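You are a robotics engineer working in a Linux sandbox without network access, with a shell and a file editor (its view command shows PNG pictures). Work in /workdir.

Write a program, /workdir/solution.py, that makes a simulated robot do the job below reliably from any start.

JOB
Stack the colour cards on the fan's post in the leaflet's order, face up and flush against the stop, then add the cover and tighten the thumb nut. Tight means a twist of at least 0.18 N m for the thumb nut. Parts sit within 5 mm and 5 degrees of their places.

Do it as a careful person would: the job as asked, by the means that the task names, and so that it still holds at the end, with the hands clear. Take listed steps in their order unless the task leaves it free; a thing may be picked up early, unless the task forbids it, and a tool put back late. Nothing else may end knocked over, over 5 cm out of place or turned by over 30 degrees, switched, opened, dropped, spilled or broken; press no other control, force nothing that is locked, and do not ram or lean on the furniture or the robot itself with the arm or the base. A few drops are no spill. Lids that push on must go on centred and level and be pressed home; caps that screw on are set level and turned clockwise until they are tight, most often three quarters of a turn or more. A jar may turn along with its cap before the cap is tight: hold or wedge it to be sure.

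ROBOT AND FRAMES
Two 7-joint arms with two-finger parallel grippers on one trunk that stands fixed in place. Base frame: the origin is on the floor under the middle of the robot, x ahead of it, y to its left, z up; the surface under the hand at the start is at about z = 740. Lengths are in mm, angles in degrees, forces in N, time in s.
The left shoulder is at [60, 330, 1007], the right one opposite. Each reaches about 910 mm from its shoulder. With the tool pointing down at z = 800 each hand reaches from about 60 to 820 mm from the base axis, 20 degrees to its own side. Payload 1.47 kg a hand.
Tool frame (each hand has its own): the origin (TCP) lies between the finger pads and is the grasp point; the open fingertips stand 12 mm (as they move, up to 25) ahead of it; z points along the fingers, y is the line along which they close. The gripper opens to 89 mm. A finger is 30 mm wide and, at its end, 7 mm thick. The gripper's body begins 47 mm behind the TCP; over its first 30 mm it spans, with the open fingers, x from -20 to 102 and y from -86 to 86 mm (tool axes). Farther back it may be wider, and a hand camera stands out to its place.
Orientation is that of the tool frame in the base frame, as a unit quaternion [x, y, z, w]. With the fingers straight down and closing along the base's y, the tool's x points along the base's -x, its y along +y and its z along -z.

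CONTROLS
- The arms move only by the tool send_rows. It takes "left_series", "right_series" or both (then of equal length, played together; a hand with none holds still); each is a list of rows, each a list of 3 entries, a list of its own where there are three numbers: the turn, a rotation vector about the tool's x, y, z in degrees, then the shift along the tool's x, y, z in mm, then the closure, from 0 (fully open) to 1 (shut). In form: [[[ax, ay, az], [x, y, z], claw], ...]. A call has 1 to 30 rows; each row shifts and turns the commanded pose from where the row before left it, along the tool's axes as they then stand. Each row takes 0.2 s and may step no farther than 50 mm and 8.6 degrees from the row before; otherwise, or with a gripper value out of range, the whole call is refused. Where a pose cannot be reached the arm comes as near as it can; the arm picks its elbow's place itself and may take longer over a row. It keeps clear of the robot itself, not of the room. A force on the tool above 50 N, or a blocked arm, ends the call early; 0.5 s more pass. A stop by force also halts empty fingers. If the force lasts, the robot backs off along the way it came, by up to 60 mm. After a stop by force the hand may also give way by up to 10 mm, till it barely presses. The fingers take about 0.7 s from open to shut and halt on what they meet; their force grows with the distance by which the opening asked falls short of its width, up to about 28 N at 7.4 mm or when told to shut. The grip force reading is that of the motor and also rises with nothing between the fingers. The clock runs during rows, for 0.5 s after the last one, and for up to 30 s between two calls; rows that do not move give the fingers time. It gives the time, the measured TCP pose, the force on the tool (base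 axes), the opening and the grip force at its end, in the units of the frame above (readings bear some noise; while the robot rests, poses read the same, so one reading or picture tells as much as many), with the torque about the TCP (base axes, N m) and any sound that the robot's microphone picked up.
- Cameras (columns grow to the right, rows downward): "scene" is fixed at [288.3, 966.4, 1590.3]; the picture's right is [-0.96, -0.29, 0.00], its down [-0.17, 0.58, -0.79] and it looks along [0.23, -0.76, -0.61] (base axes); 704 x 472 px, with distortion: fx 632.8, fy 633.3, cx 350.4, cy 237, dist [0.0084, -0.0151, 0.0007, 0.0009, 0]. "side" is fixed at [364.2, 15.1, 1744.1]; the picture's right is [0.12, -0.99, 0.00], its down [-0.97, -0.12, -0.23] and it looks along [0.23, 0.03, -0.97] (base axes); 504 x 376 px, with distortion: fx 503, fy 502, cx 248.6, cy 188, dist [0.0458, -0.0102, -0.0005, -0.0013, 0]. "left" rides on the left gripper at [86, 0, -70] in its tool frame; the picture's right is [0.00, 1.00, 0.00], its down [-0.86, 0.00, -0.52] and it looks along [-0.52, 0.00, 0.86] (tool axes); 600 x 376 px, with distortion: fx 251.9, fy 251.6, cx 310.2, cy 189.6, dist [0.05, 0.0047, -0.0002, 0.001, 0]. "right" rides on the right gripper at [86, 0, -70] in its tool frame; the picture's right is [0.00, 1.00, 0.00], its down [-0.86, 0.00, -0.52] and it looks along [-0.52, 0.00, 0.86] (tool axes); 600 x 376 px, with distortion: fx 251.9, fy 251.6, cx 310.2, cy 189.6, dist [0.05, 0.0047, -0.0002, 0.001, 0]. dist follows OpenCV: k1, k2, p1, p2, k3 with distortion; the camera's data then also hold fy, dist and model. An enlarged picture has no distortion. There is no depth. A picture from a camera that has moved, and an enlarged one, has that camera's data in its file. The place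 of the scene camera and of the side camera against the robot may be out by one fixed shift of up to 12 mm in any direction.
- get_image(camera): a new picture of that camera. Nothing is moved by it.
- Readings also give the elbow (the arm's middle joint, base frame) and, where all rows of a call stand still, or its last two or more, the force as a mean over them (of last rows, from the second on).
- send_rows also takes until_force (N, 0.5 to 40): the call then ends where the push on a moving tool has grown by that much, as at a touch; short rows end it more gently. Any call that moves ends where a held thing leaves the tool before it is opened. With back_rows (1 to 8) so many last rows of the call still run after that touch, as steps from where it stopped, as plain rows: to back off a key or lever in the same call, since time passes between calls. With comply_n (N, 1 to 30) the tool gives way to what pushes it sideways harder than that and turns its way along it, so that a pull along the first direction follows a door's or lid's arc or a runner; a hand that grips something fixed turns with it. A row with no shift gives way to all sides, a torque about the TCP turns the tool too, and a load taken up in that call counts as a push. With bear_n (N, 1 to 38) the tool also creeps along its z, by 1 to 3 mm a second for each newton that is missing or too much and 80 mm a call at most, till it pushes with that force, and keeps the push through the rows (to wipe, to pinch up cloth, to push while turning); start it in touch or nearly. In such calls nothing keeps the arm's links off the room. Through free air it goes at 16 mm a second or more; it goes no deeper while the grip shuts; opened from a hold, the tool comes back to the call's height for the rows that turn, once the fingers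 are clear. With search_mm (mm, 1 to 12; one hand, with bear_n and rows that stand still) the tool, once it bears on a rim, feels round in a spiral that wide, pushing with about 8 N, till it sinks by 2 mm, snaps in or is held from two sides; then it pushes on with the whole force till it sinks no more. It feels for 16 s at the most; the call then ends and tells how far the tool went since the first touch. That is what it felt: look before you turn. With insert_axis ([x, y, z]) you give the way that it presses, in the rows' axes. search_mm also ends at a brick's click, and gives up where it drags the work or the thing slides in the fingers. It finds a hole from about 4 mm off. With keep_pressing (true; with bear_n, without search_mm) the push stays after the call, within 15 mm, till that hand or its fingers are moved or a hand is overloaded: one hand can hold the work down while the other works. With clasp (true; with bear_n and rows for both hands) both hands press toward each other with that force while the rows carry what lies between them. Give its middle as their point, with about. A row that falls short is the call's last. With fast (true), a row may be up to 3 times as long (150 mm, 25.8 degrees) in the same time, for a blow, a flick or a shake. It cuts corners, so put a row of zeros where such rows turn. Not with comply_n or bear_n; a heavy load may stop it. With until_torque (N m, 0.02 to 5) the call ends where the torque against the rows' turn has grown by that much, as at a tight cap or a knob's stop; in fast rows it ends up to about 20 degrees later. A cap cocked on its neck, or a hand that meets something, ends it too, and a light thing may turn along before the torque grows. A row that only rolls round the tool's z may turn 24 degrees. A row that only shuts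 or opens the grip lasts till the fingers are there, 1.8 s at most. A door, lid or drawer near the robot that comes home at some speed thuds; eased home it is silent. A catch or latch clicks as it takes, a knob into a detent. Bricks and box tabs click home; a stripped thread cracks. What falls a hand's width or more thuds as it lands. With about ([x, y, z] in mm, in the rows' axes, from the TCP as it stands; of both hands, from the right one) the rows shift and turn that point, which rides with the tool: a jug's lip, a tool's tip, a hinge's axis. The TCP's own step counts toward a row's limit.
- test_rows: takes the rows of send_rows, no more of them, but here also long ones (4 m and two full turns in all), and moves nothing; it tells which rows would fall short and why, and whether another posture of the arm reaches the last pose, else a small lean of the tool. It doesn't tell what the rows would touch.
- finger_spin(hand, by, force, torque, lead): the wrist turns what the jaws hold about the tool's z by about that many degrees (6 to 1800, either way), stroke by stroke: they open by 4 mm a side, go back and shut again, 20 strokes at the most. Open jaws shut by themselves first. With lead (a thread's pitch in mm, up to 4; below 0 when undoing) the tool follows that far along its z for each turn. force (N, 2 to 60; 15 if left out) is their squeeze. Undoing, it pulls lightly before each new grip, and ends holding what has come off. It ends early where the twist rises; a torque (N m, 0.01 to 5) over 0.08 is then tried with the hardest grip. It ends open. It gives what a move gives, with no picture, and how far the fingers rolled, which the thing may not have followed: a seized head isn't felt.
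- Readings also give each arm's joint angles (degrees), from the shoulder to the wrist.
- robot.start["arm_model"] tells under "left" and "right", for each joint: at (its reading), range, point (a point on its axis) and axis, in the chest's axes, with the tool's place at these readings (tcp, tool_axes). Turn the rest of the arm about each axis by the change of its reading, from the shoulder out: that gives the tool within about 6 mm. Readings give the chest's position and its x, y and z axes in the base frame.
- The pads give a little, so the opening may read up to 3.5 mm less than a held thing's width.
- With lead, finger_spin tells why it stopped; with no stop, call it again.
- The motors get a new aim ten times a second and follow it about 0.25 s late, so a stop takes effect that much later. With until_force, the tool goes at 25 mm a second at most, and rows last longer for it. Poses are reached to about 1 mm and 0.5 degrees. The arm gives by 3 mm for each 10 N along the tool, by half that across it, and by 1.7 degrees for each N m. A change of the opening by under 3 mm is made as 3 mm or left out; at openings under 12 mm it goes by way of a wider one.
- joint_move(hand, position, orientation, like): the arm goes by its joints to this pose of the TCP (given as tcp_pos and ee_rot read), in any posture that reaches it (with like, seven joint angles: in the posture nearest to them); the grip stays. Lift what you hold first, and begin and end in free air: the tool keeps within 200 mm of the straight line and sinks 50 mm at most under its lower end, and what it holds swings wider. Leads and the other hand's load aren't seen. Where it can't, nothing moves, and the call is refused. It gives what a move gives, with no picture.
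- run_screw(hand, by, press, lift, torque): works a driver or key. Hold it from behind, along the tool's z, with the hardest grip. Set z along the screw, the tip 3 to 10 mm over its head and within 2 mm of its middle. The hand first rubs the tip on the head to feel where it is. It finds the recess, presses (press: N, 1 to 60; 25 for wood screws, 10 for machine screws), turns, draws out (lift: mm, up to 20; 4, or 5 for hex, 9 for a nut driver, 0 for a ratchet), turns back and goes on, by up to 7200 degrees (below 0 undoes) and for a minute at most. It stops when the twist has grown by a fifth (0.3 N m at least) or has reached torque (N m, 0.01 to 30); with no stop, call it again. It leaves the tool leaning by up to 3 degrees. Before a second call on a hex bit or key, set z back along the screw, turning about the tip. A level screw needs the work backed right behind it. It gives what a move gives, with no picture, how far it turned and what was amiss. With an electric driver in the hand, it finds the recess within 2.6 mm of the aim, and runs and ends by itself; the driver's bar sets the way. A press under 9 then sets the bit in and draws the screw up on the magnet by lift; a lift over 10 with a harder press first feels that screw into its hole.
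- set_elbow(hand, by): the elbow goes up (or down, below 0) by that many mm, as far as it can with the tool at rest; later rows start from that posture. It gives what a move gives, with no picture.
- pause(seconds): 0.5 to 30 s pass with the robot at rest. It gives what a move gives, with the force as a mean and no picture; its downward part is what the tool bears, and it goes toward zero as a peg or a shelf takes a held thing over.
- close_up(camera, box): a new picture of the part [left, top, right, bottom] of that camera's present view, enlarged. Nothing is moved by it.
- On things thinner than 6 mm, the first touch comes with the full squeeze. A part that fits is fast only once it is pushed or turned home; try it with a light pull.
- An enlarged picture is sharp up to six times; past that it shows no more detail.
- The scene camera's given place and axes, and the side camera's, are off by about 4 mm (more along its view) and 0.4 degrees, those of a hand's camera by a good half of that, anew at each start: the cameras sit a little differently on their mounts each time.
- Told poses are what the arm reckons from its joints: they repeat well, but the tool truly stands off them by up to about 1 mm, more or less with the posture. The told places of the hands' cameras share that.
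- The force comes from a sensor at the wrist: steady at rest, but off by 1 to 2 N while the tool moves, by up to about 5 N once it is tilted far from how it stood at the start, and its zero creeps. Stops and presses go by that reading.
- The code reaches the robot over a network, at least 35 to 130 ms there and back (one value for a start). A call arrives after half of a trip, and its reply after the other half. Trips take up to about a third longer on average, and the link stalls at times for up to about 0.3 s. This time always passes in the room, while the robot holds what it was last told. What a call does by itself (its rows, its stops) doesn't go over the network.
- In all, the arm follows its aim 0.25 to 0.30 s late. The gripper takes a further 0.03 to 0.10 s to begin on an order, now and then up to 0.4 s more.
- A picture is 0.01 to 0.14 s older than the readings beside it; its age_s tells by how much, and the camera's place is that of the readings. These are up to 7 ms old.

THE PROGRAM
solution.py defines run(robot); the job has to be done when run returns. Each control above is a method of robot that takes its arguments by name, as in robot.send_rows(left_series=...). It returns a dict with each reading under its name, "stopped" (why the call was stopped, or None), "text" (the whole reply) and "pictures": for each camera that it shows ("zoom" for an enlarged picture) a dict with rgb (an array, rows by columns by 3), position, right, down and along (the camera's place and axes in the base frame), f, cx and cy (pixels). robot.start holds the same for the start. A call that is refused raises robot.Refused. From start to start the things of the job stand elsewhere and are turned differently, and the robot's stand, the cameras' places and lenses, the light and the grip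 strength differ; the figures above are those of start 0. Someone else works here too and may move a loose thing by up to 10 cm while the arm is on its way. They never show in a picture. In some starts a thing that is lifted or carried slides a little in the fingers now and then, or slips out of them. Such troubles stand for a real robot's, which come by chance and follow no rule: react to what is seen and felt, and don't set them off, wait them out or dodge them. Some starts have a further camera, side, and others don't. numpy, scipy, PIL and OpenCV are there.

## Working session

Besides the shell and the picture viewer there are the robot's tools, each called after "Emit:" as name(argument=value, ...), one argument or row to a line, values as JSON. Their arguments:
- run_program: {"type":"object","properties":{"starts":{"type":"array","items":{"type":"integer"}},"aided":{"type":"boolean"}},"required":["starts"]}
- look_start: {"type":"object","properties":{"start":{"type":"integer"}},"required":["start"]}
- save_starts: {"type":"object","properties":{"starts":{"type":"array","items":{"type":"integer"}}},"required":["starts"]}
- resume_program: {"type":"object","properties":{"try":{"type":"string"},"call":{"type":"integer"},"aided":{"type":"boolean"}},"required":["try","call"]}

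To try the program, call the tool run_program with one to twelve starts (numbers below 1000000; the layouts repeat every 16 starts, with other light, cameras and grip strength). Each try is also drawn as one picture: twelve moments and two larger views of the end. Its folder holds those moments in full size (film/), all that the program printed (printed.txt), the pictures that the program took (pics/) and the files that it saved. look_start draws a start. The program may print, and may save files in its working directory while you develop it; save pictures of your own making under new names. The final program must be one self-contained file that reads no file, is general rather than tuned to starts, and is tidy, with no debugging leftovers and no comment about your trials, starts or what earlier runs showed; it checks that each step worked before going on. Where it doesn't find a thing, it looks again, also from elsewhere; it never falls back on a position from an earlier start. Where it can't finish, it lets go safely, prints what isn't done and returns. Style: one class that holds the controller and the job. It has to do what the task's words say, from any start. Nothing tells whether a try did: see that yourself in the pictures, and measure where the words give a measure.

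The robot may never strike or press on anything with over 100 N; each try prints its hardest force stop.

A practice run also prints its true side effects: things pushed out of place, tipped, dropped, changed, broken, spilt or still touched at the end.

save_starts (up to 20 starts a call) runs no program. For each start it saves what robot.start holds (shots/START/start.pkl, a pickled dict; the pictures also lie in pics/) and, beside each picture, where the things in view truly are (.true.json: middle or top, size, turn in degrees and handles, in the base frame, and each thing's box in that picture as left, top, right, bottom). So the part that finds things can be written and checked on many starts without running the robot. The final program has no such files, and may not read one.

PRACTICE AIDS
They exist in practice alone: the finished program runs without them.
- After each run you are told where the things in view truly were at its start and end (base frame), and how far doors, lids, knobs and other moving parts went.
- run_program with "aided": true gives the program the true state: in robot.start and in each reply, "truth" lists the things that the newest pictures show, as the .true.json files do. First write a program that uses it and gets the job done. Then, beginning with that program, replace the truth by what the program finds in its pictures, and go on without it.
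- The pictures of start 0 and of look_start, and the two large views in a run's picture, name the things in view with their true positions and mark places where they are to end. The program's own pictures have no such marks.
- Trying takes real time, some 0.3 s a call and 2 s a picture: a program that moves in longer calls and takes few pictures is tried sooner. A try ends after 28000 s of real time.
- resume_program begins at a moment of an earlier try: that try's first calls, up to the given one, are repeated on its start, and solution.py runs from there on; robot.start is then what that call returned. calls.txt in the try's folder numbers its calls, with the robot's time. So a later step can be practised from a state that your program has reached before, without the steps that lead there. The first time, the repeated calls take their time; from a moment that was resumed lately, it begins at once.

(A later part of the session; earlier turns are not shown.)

```bash
cd /workdir; ls; cat build.sh; wc -l src/*.py; cat src/a_geom.py src/f_arms.py
```

```text
__pycache__
build.sh
dev
out.txt
pics
runs
shots
solution.py
src
start0
tmp
#!/bin/sh
# ./build.sh [extra files appended]
cat src/*.py "$@" > solution.py
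  125 src/a_geom.py
  102 src/b_shapes.py
  135 src/c_vision.py
  183 src/d_colour.py
  235 src/f_arms.py
  614 src/g_job.py
 1394 total
import itertools

import cv2
import numpy as np
from scipy.optimize import linear_sum_assignment
from scipy.spatial.transform import Rotation

UP = np.array([0.0, 0.0, 1.0])
SIDES = {"left": 1.0, "right": -1.0}
TABLE = 740.0
FULL_OPENING = 88.7
EASY_SPAN = 638.0
CARD_COUNT = 9
STOP_GAP = 1.5
TWIST = 0.25
NUDGES = ((0, 0), (0, 0), (1.4, 0), (-1.4, 0), (0, 1.4), (0, -1.4), (0, 0), (0, 0))


# Geometry. A pose is a 4 x 4 matrix; lengths are in mm and angles in degrees.

def frame(shift=(0, 0, 0), turn=(0, 0, 0)):
    pose = np.eye(4)
    pose[:3, :3] = Rotation.from_rotvec(np.array(turn, float), degrees=True).as_matrix()
    pose[:3, 3] = shift
    return pose


def turn_of(pose):
    return Rotation.from_matrix(pose[:3, :3]).as_rotvec(degrees=True)


def inverse(pose):
    return np.linalg.inv(pose)


def apply(pose, points):
    return np.asarray(points, float) @ pose[:3, :3].T + pose[:3, 3]


def wrap(angle):
    return (angle + 180.0) % 360.0 - 180.0


def heading(pose):
    return np.degrees(np.arctan2(pose[1, 0], pose[0, 0]))


def tilt(pose):
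    return np.degrees(np.arccos(np.clip(pose[2, 2], -1.0, 1.0)))


def apart(one, other):
    return np.linalg.norm(one[:3, 3] - other[:3, 3])


def level(pose):
    return frame(pose[:3, 3], UP * heading(pose))


def raised(pose, by):
    return frame(UP * by) @ pose


def tool(position, yaw, lean=0.0):
    """A hand pointing down, its x along yaw; a positive lean points the fingers that way too."""
    return frame(position, UP * yaw) @ frame(turn=(0, -lean, 0)) @ frame(turn=(180, 0, 0))


def unrolled(pose):
    """A hand's pose, turned so that the fingers close along a level line."""
    return tool(pose[:3, 3], heading(pose), np.degrees(np.arcsin(pose[2, 0])))


def tip_reach(opening):
    """How far the fingertips stand ahead of the TCP."""
    return np.interp(opening, [24, 38, 46, 56, 70, 88.7], [24.8, 24.4, 23.5, 21.8, 18.5, 12.0])


def finger_points(opening):
    """For each finger, points in the tool frame that fill it."""
    tip = tip_reach(opening)
    slices = [(tip, 8), (0, 14), (-20, 26), (-47, 42)]
    return [np.array([(x, side * (opening / 2 + out), z) for z, thick in slices
                      for x in np.arange(-15, 16, 5) for out in np.linspace(0, thick, 4)])
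            for side in (1, -1)]


def project(picture, points):
    """The pixels at which base-frame points appear; far outside for points behind the camera."""
    axes = np.array([picture["right"], picture["down"], picture["along"]])
    seen = (np.asarray(points, float) - picture["position"]) @ axes.T
    depth = np.maximum(seen[..., 2], 1e-3)
    x, y = seen[..., 0] / depth, seen[..., 1] / depth
    k1, k2, p1, p2, k3 = picture.get("dist", np.zeros(5))
    x, y = np.clip(x, -4, 4), np.clip(y, -4, 4)
    r2 = np.minimum(x * x + y * y, 2.5)
    gain = 1 + r2 * (k1 + r2 * (k2 + r2 * k3))
    u = x * gain + 2 * p1 * x * y + p2 * (r2 + 2 * x * x)
    v = y * gain + 2 * p2 * x * y + p1 * (r2 + 2 * y * y)
    return np.stack([picture["cx"] + picture["f"] * u,
                     picture["cy"] + picture.get("fy", picture["f"]) * v], -1)


def in_view(picture, pixels, margin=2):
    """Which pixels lie inside the picture and clear of the fingers."""
    rows, columns = picture["rgb"].shape[:2]
    inside = ((pixels >= margin) & (pixels <= [columns - 1 - margin, rows - 1 - margin])).all(-1)
    if "fingers" in picture:
        whole = np.where(inside[..., None], pixels, 0).astype(int)
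        inside &= picture["fingers"][whole[..., 1], whole[..., 0]] == 0
    return inside


def sample(picture, pixels):
    """The slightly smoothed colours at a table of pixels."""
    if "smooth" not in picture:
        picture["smooth"] = cv2.GaussianBlur(picture["rgb"].astype(np.float32), (0, 0), 0.6)
    return cv2.remap(picture["smooth"], pixels.astype(np.float32), None, cv2.INTER_LINEAR,
                     borderMode=cv2.BORDER_REPLICATE)


def grid(xs, ys, z=0.0):
    x, y = np.meshgrid(xs, ys)
    return np.stack([x, y, np.full(x.shape, z)], -1)


class FanBuilder:
    """Drives the two arms and puts the colour fan together."""

    def __init__(self, robot):
        self.robot = robot
        self.start = self.state = robot.start
        self.aim = {hand: self.pose(hand) for hand in SIDES}
        self.start_pose = dict(self.aim)
        self.readings = dict.fromkeys(SIDES, 1)
        self.claw = dict.fromkeys(SIDES, 0.0)
        self.mount = {hand: np.zeros(3) for hand in SIDES}
        self.parked = set()
        self.fan = self.sheet = self.nut = self.taken_at = None
        self.height_felt = False
        self.cards = []
        self.stacked = self.blocks = 0

    # The arms.

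    def pose(self, hand):
        turn = Rotation.from_quat(self.state[hand + "_ee_rot"]).as_rotvec(degrees=True)
        return frame(self.state[hand + "_tcp_pos"], turn)

    def opening(self, hand):
        return self.state[hand + "_opening"]

    def shoulder(self, hand):
        return np.add(self.start["chest position"], (60.0, 330.0 * SIDES[hand], 0.0))

    def bearing(self, hand, pose):
        x, y, _ = pose[:3, 3] - self.shoulder(hand)
        return np.degrees(np.arctan2(y, x))

    def span(self, hand, pose):
        """How far the arm has to stretch for a pose."""
        wrist = apply(pose, (0, 0, -246.6)) - self.shoulder(hand)
        along = wrist @ pose[:3, 2]
        return np.hypot(np.linalg.norm(wrist - along * pose[:3, 2]) - 76.0, along)

    def strain(self, hand, poses):
        """A cost for poses near the end of reach, of the wrist's roll or far across the body."""
        span = max(self.span(hand, pose) for pose in poses)
        roll = max(abs(wrap(heading(pose) - self.bearing(hand, pose))) for pose in poses)
        across = max(-SIDES[hand] * pose[1, 3] for pose in poses)
        return (10 * max(0, span - EASY_SPAN) + span / 100 + 10 * max(0, roll - 162)
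                + max(0, across - 120) / 2)

    def note(self, hand, reply):
        """Takes in a reply. Rows start from the commanded pose, which readings only scatter about."""
        self.state, aim = reply, self.aim[hand]
        if "blocked" in (reply["stopped"] or ""):
            self.state = self.robot.set_elbow(hand=hand, by=300)
            self.blocks += 1
        pose = self.pose(hand)
        while not reply["stopped"] and apart(pose, aim) > 1.5:
            before, self.state = pose, self.robot.pause(seconds=0.5)
            if apart(before, pose := self.pose(hand)) < 0.3:
                break
        arrived = not reply["stopped"] and apart(pose, aim) < 4
        self.readings[hand] = min(self.readings[hand] + 1, 4) if arrived else 0
        change = inverse(aim) @ pose
        share = 1 / max(self.readings[hand], 1)
        self.aim[hand] = aim @ frame(share * change[:3, 3], share * turn_of(change))
        return arrived

    def path(self, hand, goal, step):
        """Poses along the straight way to a goal, rolling the wrist the way it has room."""
        start = self.aim[hand]
        yaw = wrap(heading(goal) - heading(start))
        if abs(yaw) > 20:
            roll = self.state[hand + "_joint angles"][6]
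            swing = wrap(self.bearing(hand, goal) - self.bearing(hand, start))
            yaw = min(yaw, yaw - 360, yaw + 360, key=lambda a: abs(roll + SIDES[hand] * (a - swing)))
        rest = turn_of(frame(turn=-UP * yaw) @ goal @ inverse(start))
        count = int(max(apart(goal, start) / step, (abs(yaw) + np.linalg.norm(rest)) / 8.3)) + 1
        poses = []
        for share in np.arange(1, count + 1) / count:
            pose = frame(turn=UP * yaw * share) @ frame(turn=rest * share) @ start
            pose[:3, 3] = start[:3, 3] + share * (goal[:3, 3] - start[:3, 3])
            poses.append(pose)
        return poses

    def play(self, hand, poses, **options):
        """Sends poses as rows; tells whether the hand got to the last one."""
        for first in range(0, len(poses), 30):
            rows = []
            for pose in poses[first:first + 30]:
                change = inverse(self.aim[hand]) @ pose
                rows.append([turn_of(change).tolist(), change[:3, 3].tolist(), self.claw[hand]])
                self.aim[hand] = pose
            if not self.note(hand, self.robot.send_rows(**{hand + "_series": rows}, **options)):
                return False
        return True

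    def move(self, hand, goal, step=40.0, **options):
        return self.play(hand, self.path(hand, goal, step), **options)

    def settle(self, hand, goal):
        """Moves to a goal and trims what is left over sideways."""
        aim = goal
        for _ in range(4):
            if not self.move(hand, aim, 15.0):
                return False
            error = self.pose(hand)[:3, 3] - goal[:3, 3]
            if np.hypot(error[0], error[1]) < 0.4:
                break
            aim = frame(-0.3 * error) @ goal
        return True

    def travel_height(self):
        """The TCP's height at which the fingers and what they hold pass over the fan."""
        return TABLE + 250 if self.fan is None else self.fan[2, 3] + POST_HEIGHT + 46

    def lifted(self, pose, extra=0.0):
        return raised(pose, max(0.0, self.travel_height() + extra - pose[2, 3]))

    def rise(self, hand, extra=0.0):
        aim = self.aim[hand]
        goal = self.lifted(aim, extra)
        return apart(goal, aim) < 2 or self.move(hand, goal, 25.0)

    def raise_elbow(self, hand):
        """Takes the elbow back up if it has swung aside from the line of shoulder and wrist."""
        x, y, _ = apply(self.pose(hand), (0, 0, -170)) - self.shoulder(hand)
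        ahead, aside, _ = self.state[hand + "_elbow"] - self.shoulder(hand)
        return (abs(x * aside - y * ahead) < 110 * np.hypot(x, y)
                or self.note(hand, self.robot.set_elbow(hand=hand, by=300)))

    def glide(self, hand, goal):
        """Goes up, across and down to a goal; a roll on the way would swing the elbow out."""
        def turn_to(pose):
            change = turn_of(inverse(self.aim[hand]) @ pose)
            return np.linalg.norm(change) < 2 or self.move(hand, pose)

        over = self.lifted(goal)
        return (self.rise(hand) and turn_to(unrolled(self.aim[hand])) and self.raise_elbow(hand)
                and self.move(hand, unrolled(over)) and turn_to(over)
                and (apart(over, goal) < 0.01 or self.move(hand, goal, 25.0)))

    def travel(self, hand, goal):
        """Goes to a goal with the other arm out of the way."""
        if self.blocks > 2:
            raise RuntimeError("an arm was blocked again and again")
        for other in set(SIDES) - self.parked - {hand}:
            self.park(other)
        self.parked.discard(hand)
        return self.glide(hand, goal)

    def park(self, hand):
        """Takes a hand out to its own side, and the arm back to an easy posture."""
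        middle = 0.0 if self.fan is None else np.clip(apply(self.fan, (-60, 0, 0))[1], -120, 120)
        goal = tool((460, middle + 380 * SIDES[hand], TABLE + 220), 90)
        self.glide(hand, goal)
        bearing = self.bearing(hand, goal)
        like = [-SIDES[hand] * bearing, -10, 0, 125, 0, 65, SIDES[hand] * (90 - bearing)]
        try:
            reply = self.robot.joint_move(
                hand=hand, position=goal[:3, 3].tolist(), like=[float(angle) for angle in like],
                orientation=Rotation.from_matrix(goal[:3, :3]).as_quat().tolist())
            self.aim[hand] = goal
            self.note(hand, reply)
        except self.robot.Refused:
            pass
        self.parked.add(hand)

    def jaws(self, hand, opening, wait=True):
        """Sets the opening: at once, or along with the next move."""
        self.claw[hand] = float(np.clip(1 - opening / FULL_OPENING, 0, 1))
        if wait:
            self.play(hand, [self.aim[hand]])

    def holds(self, hand, width):
        asked = (1 - self.claw[hand]) * FULL_OPENING
        return asked < width - 5 and width - 4.5 < self.opening(hand) < width + 3

    # The cameras.

    def look(self, camera, place=None, radius=0.0):
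        """A new picture, enlarged round a place if one is given."""
        if place is None:
            picture = dict(self.robot.get_image(camera=camera)["pictures"][camera])
        else:
            reply = self.robot.close_up(camera=camera, box=self.box(camera, place, radius))
            picture = dict(reply["pictures"]["zoom"])
        if camera in SIDES:
            pose = self.pose(camera)
            picture["position"] = picture["position"] + pose[:3, :3] @ self.mount[camera]
            picture["fingers"] = np.zeros(picture["rgb"].shape[:2], np.uint8)
            for points in finger_points(self.opening(camera)):
                pixels = np.round(project(picture, apply(pose, points))).astype(np.int32)
                cv2.fillConvexPoly(picture["fingers"], cv2.convexHull(pixels), 1)
        return picture

    def box(self, camera, place, radius):
        """The part of a camera's present view that shows a ball round a place."""
        first = self.start["pictures"][camera]
        if camera in SIDES:
            place = apply(self.start_pose[camera] @ inverse(self.pose(camera)),
                          place) - self.start_pose[camera][:3, :3] @ self.mount[camera]
        size = np.array(first["rgb"].shape[1::-1])
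        pixels = project(first, place + radius * np.array([first["down"], -first["down"]]))
        half = size * np.clip(np.linalg.norm(pixels[0] - pixels[1]) / size[1], 1 / 6, 1) / 2
        middle = np.clip(pixels.mean(0), half, size - half)
        return [int(edge) for edge in np.r_[middle - half, middle + half]]

    def look_down(self, place, yaw, height, hands=tuple(SIDES)):
        """The hand that has looked down on a place and its picture; None if neither gets there."""
        goal = tool((min(place[0], 640), np.clip(place[1], -430, 430), TABLE + height), yaw)
        hand = min(hands, key=lambda side: self.strain(side, [goal]))
        if self.strain(hand, [goal]) > 100:
            return None
        self.jaws(hand, FULL_OPENING, wait=False)
        self.travel(hand, goal)
        return hand, self.look(hand)

    def views(self, places, hands=tuple(SIDES)):
        """Looks down on each of the places in turn, then again from other sides."""
        for yaw, height in ((90, 250), (-90, 250), (0, 210), (150, 290)):
            for place in places:
                if view := self.look_down(place, yaw, height, hands):
                    yield *view, place

    def search_views(self, place):
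        """Views of the place where something was last, then of all round the fan."""
        around = middle_of(self.fan)[:2, 3] + ((0, 70), (0, -150), (0, 280), (-130, 70))
        return self.views([place[:2] + (0, 50), *around])

    def before_leaflet(self, point):
        """Whether a point lies clear of the leaflet, so that a hand may go there."""
        if self.sheet is None:
            return True
        x, _, z = apply(inverse(self.sheet), point)
        return z > 8 or abs(x) > 240
```

```bash
cd /workdir; cat src/g_job.py
```

```text
    # Getting to know the table.

    def find_fan(self, hands=tuple(SIDES)):
        """Tries the place that the pictures agree on best, until a close look bears one out."""
        def agreement(pose):
            return sum(result["score"] - 0.55 for result in seen if apart(result["pose"], pose) < 20)

        place = np.array([520, 0, TABLE + 21]) if self.fan is None else self.fan[:3, 3]
        seen = [result for camera in ("right", "left", "scene") if self.fan is None
                for result in fans_in(self.look(camera), place, place[2])]
        views = self.views(place[:2] + ((0, 0), (0, 180), (0, -180)), hands)
        while True:
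            poses = [result["pose"] for result in seen if self.before_leaflet(result["pose"][:3, 3])]
            best = max(poses, key=agreement, default=None)
            if best is not None and agreement(best) > 0.33:
                seen = [result for result in seen if apart(result["pose"], best) >= 20]
                self.fan = frame((*best[:2, 3], place[2]), UP * heading(best))
                if self.measure_fan(hands, 8):
                    return
            elif view := next(views, None):
                seen += fans_in(view[1], view[2], place[2])
            else:
                raise RuntimeError("the fan's back was not found")

    def measure_fan(self, hands, doubt):
        """Brings the fan's pose up to date from close above it; False if it is not there."""
        hand = min(hands, key=lambda side: self.strain(side, [self.over(side, self.fan)]))
        self.jaws(hand, FULL_OPENING, wait=False)
        self.travel(hand, self.over(hand, self.fan))
        spread = (doubt, doubt, 0.01 if self.height_felt else 5, 0.1, 0.1, 1.5)
        result = best_fit([self.look(hand)], fan_edges, self.fan, spread, 8 * doubt)
        found = result["score"] > 0.62 and min(result["support"][:2]) > 0.45
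        if found:
            self.fan = level(result["pose"])
        return found

    def sight_post(self, hand):
        """Brings the post's place up to date from an enlarged picture; False if it is not there."""
        zoom = self.look(hand, apply(self.fan, UP * POST_HEIGHT), 14)
        result = best_fit([zoom], post_edges, self.fan, (2, 2, 0.6, 0.01, 0.01, 0.01), 24,
                          (2, 1, 0.6, 0.4))
        if result["support"][0] > 0.55 and result["score"] > 0.55 and result["in view"] > 0.7:
            self.fan[:2, 3] = result["pose"][:2, 3]
            return True
        self.find_fan([other for other in SIDES if other != hand])
        return False

    def over(self, hand, pose):
        """The hand's pose for a good look at a card or at the fan, leaning if it is far."""
        options = [self.lifted(level(pose) @ tool((-45, 0, 0), 0, lean) @ frame((0, 0, -60)), 15)
                   for lean in (0, 10, 20, 30)]
        return min(options, key=lambda option: self.strain(hand, [option]) + option[2, 2] * 20)

    def leaflet_views(self):
        centre = apply(self.fan, (-60, 0, 0))
        for back, aside, height, lean in ((0, 0, 280, -45), (-40, 0, 280, -45), (30, 70, 300, -40),
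                                          (-20, -70, 260, -52), (60, 0, 330, -35)):
            place = centre[:2] - [20, 0] if self.sheet is None else apply(self.sheet, (0, 0, 220))[:2]
            goal = tool((min(place[0], centre[0]) - back, place[1] + aside, TABLE + height), 180, lean)
            hand = "left" if goal[1, 3] < 0 else "right"
            self.jaws(hand, FULL_OPENING, wait=False)
            self.travel(hand, goal)
            yield self.look(hand)
        yield self.look("scene")

    def read_leaflet(self):
        """The colours that the leaflet's steps add, the cover last; the first step is the back."""
        shades = [[] for _ in range(CARD_COUNT)]
        foot = np.r_[apply(self.fan, (-60, 0, 0))[:2], TABLE + 3]
        for picture in self.leaflet_views():
            result = find_sheet(picture, foot)
            if result["score"] < 0.6 or result["support"][1] < 0.5:
                continue
            self.sheet = result["pose"]
            for step, seen in enumerate(shades, 1):
                shade = step_shade(picture, self.sheet, step)
                if shade is not None:
                    seen.append(shade)
            if min(map(len, shades)) >= 2:
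                break
        if not all(shades):
            raise RuntimeError("the leaflet could not be read")
        return [np.median(seen, 0) for seen in shades]

    def find_cards(self, wanted):
        """Finds all the cards and puts them in the order of the wanted colours."""
        cards = []
        places = middle_of(self.fan)[:2, 3] + ((0, -210), (40, 0), (0, 230))
        for _, picture, middle in self.views(places):
            cards = [card for card in cards if not self.gone(picture, card)]
            for pose in cards_in(picture, middle, self.fan[2, 3] + 2):
                shade = card_shade(picture, pose)
                if shade is None or not self.before_leaflet(pose[:3, 3]):
                    continue
                card = next((card for card in cards
                             if apart(middle_of(card["pose"]), middle_of(pose)) < 25), None)
                if card is None:
                    cards.append(card := {"shades": []})
                card["shades"].append(shade)
                card.update(pose=pose, shade=np.median(card["shades"], 0))
            if len(cards) >= CARD_COUNT:
                order, margin = pair_up(wanted, [card["shade"] for card in cards])
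                if margin > 0.003:
                    self.cards = [cards[index] for index in order]
                    return
        raise RuntimeError("the cards that the leaflet shows were not all found")

    @staticmethod
    def gone(picture, card):
        result = fit_card(picture, card["pose"], 6)
        return result["in view"] > 0.9 and result["score"] < 0.5

    def calibrate(self, hand):
        """Learns where a hand's camera sits, by looking at a card from three sides and touching it."""
        def cost(card):
            pose = card["pose"] @ frame((-60, 0, 90))
            return self.span(hand, tool(pose[:3, 3], 0)) + 20 * tilt(pose) + pose[0, 3] / 2

        for card in sorted(self.cards, key=cost)[:4]:
            middle = card["pose"] @ frame((-52, 0, 0))
            places, turns = [], []
            self.jaws(hand, FULL_OPENING, wait=False)
            for yaw in (-90, 0, 90):
                self.travel(hand, self.lifted(tool(middle[:3, 3], yaw)))
                for pose in cards_in(self.look(hand), middle[:3, 3], middle[2, 3], 0, 120):
                    if apart(pose, card["pose"]) < 25:
                        places.append(apply(pose, (-52, 0, 2)))
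                        turns.append(self.pose(hand)[:2, :2])
            if len(places) < 3:
                continue
            slopes = np.vstack([np.c_[np.eye(2), -turn] for turn in turns])
            unknown, *_ = np.linalg.lstsq(slopes, np.ravel([place[:2] for place in places]), rcond=None)
            error = np.abs(slopes @ unknown - np.ravel([place[:2] for place in places])).max()
            seen = np.mean([place[2] for place in places])
            felt = self.feel(hand, np.r_[unknown[:2], seen], 90) if error < 1.5 else None
            if felt is not None:
                self.mount[hand] += [*unknown[2:], seen - felt]
                return
        raise RuntimeError(f"the {hand} hand's camera could not be matched to its fingers")

    def feel(self, hand, place, yaw):
        """The height at which the fingertips meet a surface near a place, felt twice alike."""
        self.jaws(hand, 20)
        tips = tool(place + UP * tip_reach(20), yaw)
        self.travel(hand, raised(tips, 14))
        heights = []
        for _ in range(4):
            if self.move(hand, raised(tips, -14), 1.5, until_force=3):
                break
            heights.append(self.pose(hand)[2, 3] - tip_reach(self.opening(hand)))
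            self.move(hand, raised(self.aim[hand], 5))
            if len(heights) > 1 and abs(heights[-1] - heights[-2]) < 0.8:
                self.rise(hand)
                return np.mean(heights[-2:]) - 0.6
        self.rise(hand)
        return None

    def clutter(self, pose, opening, but=None):
        """How much of the fingers at a pose would be inside the fan or a waiting card."""
        boxes = [(card["pose"], (-141, -21, -30), (21, 21, 2))
                 for card in self.cards[self.stacked:] if card is not but]
        boxes += [(self.fan, low, high) for low, high in (
            ((-150, -34, -30), (30, 34, 0)), ((-140, -20, 0), (20, 20, 4 * self.stacked)),
            ((-5, -5, 0), (5, 5, POST_HEIGHT + 2)), ((-143, 18, 0), (-105, 30, 42)))]
        points = apply(pose, np.vstack(finger_points(opening)))
        return sum(((local > low) & (local < high)).all(1).sum() for local, low, high in
                   ((apply(inverse(box), points), low, high) for box, low, high in boxes))

    # The cards.

    def seat(self):
        """Where the next card is to lie."""
        return self.fan @ frame(UP * (4 * self.stacked + 2))

    def on_post(self, pose):
        x, y, z = apply(inverse(self.seat()), pose[:3, 3])
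        return np.hypot(x, y) < 12 and z < 9

    def stack_has_grown(self):
        """Whether the fingers feel one card more on the post than has been counted."""
        hand, = set(SIDES) - self.parked
        top = raised(self.seat(), 2)[:3, 3]
        height = self.feel(hand, top, heading(self.fan))
        return height is not None and abs(height - top[2]) < 2

    def looks_like(self, card, picture, pose):
        """Whether what lies at a pose has this card's colour, of those that may be in sight."""
        shade = card_shade(picture, pose)
        return shade is not None and card is min(
            self.cards[max(self.stacked - 1, 0):], key=lambda one: np.linalg.norm(one["shade"] - shade))

    def is_free(self, pose):
        """Whether a card at this pose is clear of the leaflet and not one that waits its turn."""
        return self.before_leaflet(pose[:3, 3]) and all(
            apart(pose, other["pose"]) > 10 for other in self.cards[self.stacked + 1:])

    def spot_card(self, picture, place, card):
        """Seeks a card by its colour, wherever and however it has come to lie."""
        poses = [pose for pose in stray_cards_in(picture, place, self.fan)
                 if self.is_free(pose) and self.looks_like(card, picture, pose)]
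        pose = min(poses, key=self.on_post, default=None)
        if pose is None or self.on_post(pose) and not self.stack_has_grown():
            return False
        card["pose"] = pose
        return True

    def shows_card(self, picture, card, doubt):
        """Whether a card lies where it is thought to; if so, its pose is brought up to date."""
        result = fit_card(picture, card["pose"], doubt, doubt)
        shown = is_card(result) and apart(result["pose"], card["pose"]) < 3 * doubt
        if shown:
            card["pose"] = result["pose"]
        return shown

    def find_card(self, card):
        """Seeks a lost card until touch or a second look, from nearer, bears it out."""
        for hand, picture, place in self.search_views(middle_of(card["pose"])[:3, 3]):
            if not self.spot_card(picture, place, card):
                continue
            if self.on_post(card["pose"]):
                return
            view = self.look_down(middle_of(card["pose"])[:3, 3], heading(self.aim[hand]), 180)
            if view is None or (self.shows_card(view[1], card, 7) and self.is_free(card["pose"])
                                and not self.on_post(card["pose"])):
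                return
        raise RuntimeError("a card is not to be found face up")

    def sight_card(self, hand, card):
        """Looks whether a card still lies where it was, and seeks it if not."""
        picture = self.look(hand)
        if self.shows_card(picture, card, 4):
            return True
        if not self.spot_card(picture, card["pose"][:3, 3], card):
            self.find_card(card)
        return False

    def lies_on_stack(self, hand, card):
        """Whether the card just let go is on the stack; it is felt for if sight leaves a doubt."""
        picture = self.look(hand)
        card["pose"] = self.seat() @ frame(turn=UP * STOP_GAP)
        return (self.shows_card(picture, card, 4) and apart(card["pose"], self.seat()) < 2.8
                and self.looks_like(card, picture, card["pose"]) or self.stack_has_grown())

    def choose_grip(self, card, tried):
        """The hand and its pose in the card's frame that suit both the card's place and the post."""
        options = []
        for hand, lean, back in itertools.product(SIDES, (0, 8, -8, 15, 22, 30), (52, 65, 40, 78)):
            tips = tool((-back, 0, -8.5 + 14 * np.sin(np.radians(abs(lean)))), 0, lean)
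            grip = tips @ frame(-UP * tip_reach(40))
            poses = [self.lifted(card["pose"] @ grip), self.lifted(self.fan @ grip)]
            cost = (self.strain(hand, poses) + abs(lean) + 0.3 * abs(back - 52)
                    + 3 * self.clutter(raised(card["pose"] @ grip, 7.5), 47, card)
                    + 12 * tried.count(back) - 0.01 * SIDES[hand] * card["pose"][1, 3])
            options.append((cost, hand, back, grip))
        _, hand, back, grip = min(options, key=lambda option: option[0])
        return hand, back, grip

    def take_card(self, hand, card, grip):
        """Grips a card by its long edges and lifts it; gives its pose in the hand, or None."""
        self.jaws(hand, 48)
        self.move(hand, card["pose"] @ grip, 4.0, until_force=4)
        self.jaws(hand, 28)
        held = inverse(self.pose(hand)) @ card["pose"]
        if apart(card["pose"], self.seat()) > 100:
            self.taken_at = self.pose(hand)
        if self.holds(hand, 40):
            self.rise(hand, 1.6 * tilt(card["pose"]))
        if self.holds(hand, 40):
            return held
        self.jaws(hand, 48)
        self.rise(hand)
        return None

    def card_in_hand(self, hand, held):
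        """A held card's pose in the hand as it is now, or None if it is not there."""
        if not self.holds(hand, 40):
            return None
        picture, guess = self.look(hand), self.pose(hand) @ held
        for spread, tries in (((1, 0.5, 2.5, 1, 1.5, 0.4), 12), ((4, 1, 5, 5, 10, 1), 80)):
            result = best_fit([picture], card_edges, guess, spread, tries)
            if is_card(result) and result["score"] > 0.8:
                break
        return inverse(self.pose(hand)) @ result["pose"] if is_card(result) else held

    def beside_post(self, hand, held):
        """Where to hold a card's hole, off the post, so that the camera sees the post past it."""
        camera = apply(inverse(self.start_pose[hand]), self.start["pictures"][hand]["position"])
        eye = apply(inverse(held), camera)
        back = 28 + (28 - eye[0]) * 24 / eye[2]
        return (-back, 0) if apply(held, (back, 0, -24))[0] < camera[0] else (0, 32)
< truncated lines 291-293 >
...""
        def holding_at(height, shift):
            return self.fan @ frame((*shift, height + 2), UP * STOP_GAP) @ inverse(held)

        for shift in NUDGES:
            self.travel(hand, holding_at(POST_HEIGHT + 22, self.beside_post(hand, held)))
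            if (held := self.card_in_hand(hand, held)) is None:
                return False
            if not self.sight_post(hand):
                continue
            self.move(hand, holding_at(POST_HEIGHT + 18, shift))
            self.settle(hand, holding_at(POST_HEIGHT + 5, shift))
            before, held = held, self.card_in_hand(hand, held)
            if held is None:
                return False
            if apart(before, held) > 0.5:
                self.settle(hand, holding_at(POST_HEIGHT + 5, shift))
            tips = apply(inverse(held), [(x, 0, tip_reach(40)) for x in (-15, 15)])[:, 2].min()
            lowest = 4 * self.stacked + max(0.5, -tips - 0.5)
            if self.move(hand, holding_at(max(lowest, POST_HEIGHT - 7), shift), 2.0, until_force=5):
                self.move(hand, holding_at(lowest, (0, 0)), 5.0, until_force=5)
            if not self.holds(hand, 40):
                return False
            underside = apply(inverse(self.fan) @ self.pose(hand) @ held, (0, 0, -2))[2]
            if underside < max(lowest + 2, POST_HEIGHT - 5):
                return True
        raise RuntimeError("a card's hole would not go onto the post")

    def add_card(self, card):
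        tried = []
        for _ in range(16):
            if self.on_post(card["pose"]):
                return
            hand, back, grip = self.choose_grip(card, tried)
            self.jaws(hand, 60, wait=False)
            self.travel(hand, self.lifted(card["pose"] @ grip, 1.6 * tilt(card["pose"])))
            if not self.sight_card(hand, card):
                continue
            self.move(hand, card["pose"] @ raised(grip, 24), 25.0)
            if not self.sight_card(hand, card):
                continue
            tried.append(back)
            held = self.take_card(hand, card, grip)
            if held is None:
                continue
            threaded = self.thread(hand, held)
            card["pose"] = level(self.pose(hand) @ held)
            self.jaws(hand, 50)
            self.rise(hand)
            if threaded and self.lies_on_stack(hand, card):
                return
            self.find_card(card)
        raise RuntimeError("a card could not be brought onto the post")

    def stack_cards(self):
        for card in self.cards:
            self.add_card(card)
            self.stacked += 1
            if abs(wrap(heading(card["pose"]) - heading(self.fan))) > 4.5:
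                self.square_stack()

    def pinch(self, along, middle, opening):
        """Shuts the fingers across the stack; gives the opening at which they came to rest."""
        goal = self.fan @ tool((along, middle, 1.5 + tip_reach(opening + 6)), 0)
        hand = min(SIDES, key=lambda side: self.strain(side, [self.lifted(goal)]))
        self.jaws(hand, 80, wait=False)
        self.travel(hand, raised(goal, 60))
        self.move(hand, goal, 5.0, until_force=5)
        self.jaws(hand, opening)
        width = self.opening(hand)
        self.jaws(hand, 62)
        self.rise(hand)
        return width

    def square_stack(self):
        """Gathers the cards between the fingers, then closes them up against the stop."""
        for _ in range(3):
            self.pinch(-50, -0.5, 43)
            if self.pinch(-124, STOP_THICKNESS / 2, 37 + STOP_THICKNESS) < 41.5 + STOP_THICKNESS:
                return
        raise RuntimeError("the cards would not come flush against the stop")

    # The thumb nut.

    def spot_nut(self, hand, picture, place):
        """Takes an enlarged look at each likely place, on the stack and round it."""
        def over_stack(spot):
            x, y, _ = apply(inverse(self.fan), spot)
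            return -145 < x < 25 and abs(y) < 24

        high = nuts_in(picture, place, self.fan[2, 3] + POST_HEIGHT)
        low = nuts_in(picture, place, self.fan[2, 3] - 2)
        for spot in [*filter(over_stack, high[:3]), *filter(self.before_leaflet, low[:5])]:
            result = fit_nut([self.look(hand, spot, 36)], frame(spot), 6)
            if result["score"] > 0.76 and result["in view"] > 0.9:
                self.nut = result["pose"]
                return True
        return False

    def find_nut(self, tried):
        """Seeks the nut until a close look bears it out."""
        place = apply(self.fan, (-140, 80, 0)) if self.nut is None else self.nut[:3, 3]
        for view in self.search_views(place):
            if self.spot_nut(*view) and self.measure_nut(*self.nut_grip(tried)):
                return
        raise RuntimeError("the thumb nut was not found")

    def nut_grip(self, tried, hands=tuple(SIDES)):
        """The hand and its pose for taking the nut across its rim."""
        slant, options = tilt(self.nut), []
        if 10 < slant < 170:
            yaws = [np.degrees(np.arctan2(self.nut[1, 2], self.nut[0, 2]))]
            shift, depth = (7 if slant < 105 else -7) * (-1) ** (tried // 2), 6.5
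        else:
            yaws, shift, depth = heading(self.fan) + np.arange(0, 360, 30), 0, 5.5
        lean, depth = (-20, 0) if slant > 120 else (0, depth)
        for hand, yaw in itertools.product(hands, yaws):
            goal = frame(self.nut[:3, 3], UP * yaw) @ tool((shift, 0, -depth), 0, lean)
            goal = goal @ frame(-UP * tip_reach(26))
            post = self.lifted(self.fan @ tool((0, 0, 0), 0))
            options.append((self.strain(hand, [self.lifted(goal), post]) + 3 * self.clutter(goal, 46)
                            + abs(wrap(yaw - heading(self.fan))) / 60, hand, goal))
        return min(options, key=lambda option: option[0])[1:]

    def measure_nut(self, hand, goal):
        """Looks at the nut from two sides, the second time from above the grip."""
        yaw = heading(goal)
        side = min(yaw - 80, yaw + 80, key=lambda a: abs(wrap(a - self.bearing(hand, goal))))
        zooms = []
        self.jaws(hand, 60, wait=False)
        for angle in (side, yaw):
            self.travel(hand, self.lifted(tool(self.nut[:3, 3] + UP * 75, angle)))
            zooms.append(self.look(hand, self.nut[:3, 3], 28))
        result = fit_nut(zooms, self.nut, 3)
        if result["score"] > 0.75:
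            self.nut = result["pose"]
        return result["score"] > 0.75

    def nut_in_hand(self, hand, held):
        """The held nut's pose in the hand as it is now, or None if it is not there."""
        if not self.holds(hand, 26):
            return None
        guess = self.pose(hand) @ held
        result = best_fit([self.look(hand, guess[:3, 3], 26)], nut_edges, guess, (2, 0.7, 3, 2, 6, 0.1), 30,
                          (3, 2, 1, 0.6))
        return inverse(self.pose(hand)) @ result["pose"] if result["score"] > 0.6 else held

    def lay_nut(self, hand, held):
        """Sets the held nut down before the fan, turned as far towards upright as the hand can."""
        def grip(yaw, lean):
            pose = tool((0, 0, 0), yaw, lean)
            return frame(spot - apply(pose, held[:3, 3])) @ pose

        spot = apply(self.fan, (-60, 85, 4))
        needed = np.degrees(np.arctan2(held[0, 2], -held[2, 2]))
        lean = np.clip((needed + 45) % 360 - 45, -15, 50 if -45 < needed < 120 else 66)
        goal = min((grip(yaw, lean) for yaw in (-45 * SIDES[hand], -70 * SIDES[hand], 0)),
                   key=lambda pose: self.strain(hand, [pose]) // 10)
        self.travel(hand, raised(goal, 15))
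        self.move(hand, raised(goal, -10), 2.5, until_force=3)
        self.nut = level(self.pose(hand) @ held)
        self.jaws(hand, 46)
        self.rise(hand)

    def start_nut(self, hand, held):
        """Sets the held nut on the post and turns it into the thread; tells whether it is there."""
        def holding_at(height, ahead=0.0):
            pose = self.fan @ tool((0, 0, 0), 0)
            return frame(apply(self.fan, (-ahead, 0, height + 8.5)) - pose[:3, :3] @ held[:3, 3] - pose[:3, 3]) @ pose

        for _ in range(4):
            self.travel(hand, holding_at(POST_HEIGHT + 12, 42))
            if (held := self.nut_in_hand(hand, held)) is None:
                return False
            if tilt(self.pose(hand) @ held) > 4 or np.hypot(*held[:2, 3]) > 4:
                self.lay_nut(hand, held)
                return False
            if not self.sight_post(hand):
                continue
            self.move(hand, holding_at(POST_HEIGHT + 12))
            self.settle(hand, holding_at(POST_HEIGHT + 2))
            rows = [[[0, 0, 0], [0, 0, 0], self.claw[hand]]] * 6 + [[[0, 0, 12], [0, 0, 0], self.claw[hand]]] * 6
            self.note(hand, self.robot.send_rows(**{hand + "_series": rows}, bear_n=4, about=held[:3, 3].tolist()))
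            if not self.holds(hand, 26):
                return False
            self.nut = self.pose(hand) @ held
            if self.nut_gap() < 8.6:
                self.jaws(hand, 40)
                return True
        raise RuntimeError("the thumb nut would not go onto the post")

    def nut_gap(self):
        """How far the nut's collar is above the cover."""
        return apply(inverse(self.fan), self.nut[:3, 3])[2] - 8.5 - 4 * CARD_COUNT

    def nut_on_post(self):
        off = inverse(self.fan) @ self.nut
        return np.hypot(*off[:2, 3]) < 3 and tilt(off) < 12 and -2 < self.nut_gap() < 10

    def take_nut(self, hand, goal):
        """Grips the nut and lifts it; gives its pose in the hand, or None."""
        self.jaws(hand, 40)
        self.move(hand, raised(goal, 22), 25.0)
        self.move(hand, goal, 4.0, until_force=4)
        self.jaws(hand, 12)
        self.taken_at = self.pose(hand)
        if self.holds(hand, 26) and self.rise(hand):
            return inverse(self.taken_at) @ self.nut
        self.jaws(hand, 40)
        return None

    def fetch_nut(self):
        """Brings the nut onto the post from wherever and however it lies."""
        for tried in range(14):
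            self.find_nut(tried)
            if self.nut_on_post():
                return
            hand, goal = self.nut_grip(tried)
            if hand in self.parked or abs(wrap(heading(goal) - heading(self.aim[hand]))) > 25:
                if not self.measure_nut(hand, goal):
                    continue
                hand, goal = self.nut_grip(tried, [hand])
            held = self.take_nut(hand, goal)
            if held is not None and tilt(self.nut) > 10:
                self.lay_nut(hand, held)
            elif held is not None and self.start_nut(hand, held):
                return
        raise RuntimeError("the thumb nut could not be brought onto the post")

    def centre_on_nut(self, hand):
        """Brings the open fingers round the nut on the post; False if it is not seen there."""
        guess = level(self.nut)
        self.move(hand, tool(guess[:3, 3] + UP * (tip_reach(26) - 5.5), heading(self.aim[hand])))
        result = best_fit([self.look(hand, guess[:3, 3], 26)], nut_edges, guess, (1.5, 1.5, 3, 2, 2, 0.1), 20,
                          (3, 2, 1, 0.6))
        self.nut = result["pose"]
        return result["score"] > 0.6 and self.nut_on_post() and self.settle(
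            hand, tool(self.nut[:3, 3] + UP * (tip_reach(26) - 5.5), heading(self.aim[hand])))

    def tighten_nut(self):
        """Runs the nut down and tries its twist; False if it has left the post."""
        over = self.lifted(tool(self.nut[:3, 3], heading(self.fan)))
        hand = min(SIDES, key=lambda side: apart(self.pose(side), over) / 4 + self.strain(side, [over]))
        if apart(self.pose(hand), over) > 40:
            self.jaws(hand, 40, wait=False)
            self.travel(hand, over)
        for _ in range(10):
            if not self.centre_on_nut(hand):
                self.rise(hand)
                return False
            height = self.pose(hand)[2, 3]
            reply = self.robot.finger_spin(hand=hand, by=1800, force=15, torque=TWIST, lead=1.0)
            self.state = reply
            self.aim[hand], self.readings[hand] = self.pose(hand), 1
            self.nut = raised(self.nut, self.pose(hand)[2, 3] - height)
            self.jaws(hand, 40)
            if "twist" in (reply["stopped"] or "") and self.centre_on_nut(hand) and self.nut_gap() < 1.5:
                if self.resists(hand):
                    self.rise(hand)
                    return True
        raise RuntimeError("the thumb nut would not come tight")

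    def resists(self, hand):
        """Whether the nut stands a clockwise twist of the tight value."""
        self.jaws(hand, 12)
        poses = [self.aim[hand] @ frame(turn=UP * angle) for angle in np.arange(2, 41, 2)]
        stopped = self.holds(hand, 26) and not self.play(hand, poses, until_torque=TWIST)
        tight = stopped and "torque" in (self.state["stopped"] or "")
        self.jaws(hand, 40)
        return tight

    def fasten(self):
        for _ in range(4):
            self.fetch_nut()
            if self.tighten_nut():
                return
        raise RuntimeError("the thumb nut would not stay on the post")

    # The whole job.

    def prepare(self):
        self.find_fan()
        self.find_cards(self.read_leaflet())
        for hand in SIDES:
            self.calibrate(hand)
        if not self.measure_fan(SIDES, 6):
            self.find_fan()
        hand, = set(SIDES) - self.parked
        height = self.feel(hand, apply(self.fan, (-50, 0, 0)), heading(self.fan))
        if height is None:
            raise RuntimeError("the fan's back could not be felt")
        self.fan[2, 3], self.height_felt = height, True
        if not self.measure_fan([hand], 3):
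            self.find_fan()

    def clear_away(self):
        """Puts down whatever is still held, and takes both hands out of the way."""
        for hand in SIDES:
            if self.holds(hand, 40) or self.holds(hand, 26):
                self.travel(hand, raised(self.taken_at, 30))
                self.move(hand, self.taken_at, 4.0, until_force=4)
                self.jaws(hand, 56)
            if hand not in self.parked:
                self.park(hand)

    def work(self):
        steps = [("read the leaflet and find the parts", self.prepare),
                 ("stack the cards and the cover", self.stack_cards),
                 ("bring the stack flush against the stop", self.square_stack),
                 ("tighten the thumb nut", self.fasten)]
        try:
            while steps:
                steps[0][1]()
                steps.pop(0)
        except (RuntimeError, self.robot.Refused) as reason:
            print(f"Stopped with {self.stacked} of {CARD_COUNT} cards on the post: {reason}.")
            print("Not done: " + "; ".join(name for name, _ in steps) + ".")
        self.clear_away()


def run(robot):
    FanBuilder(robot).work()
```

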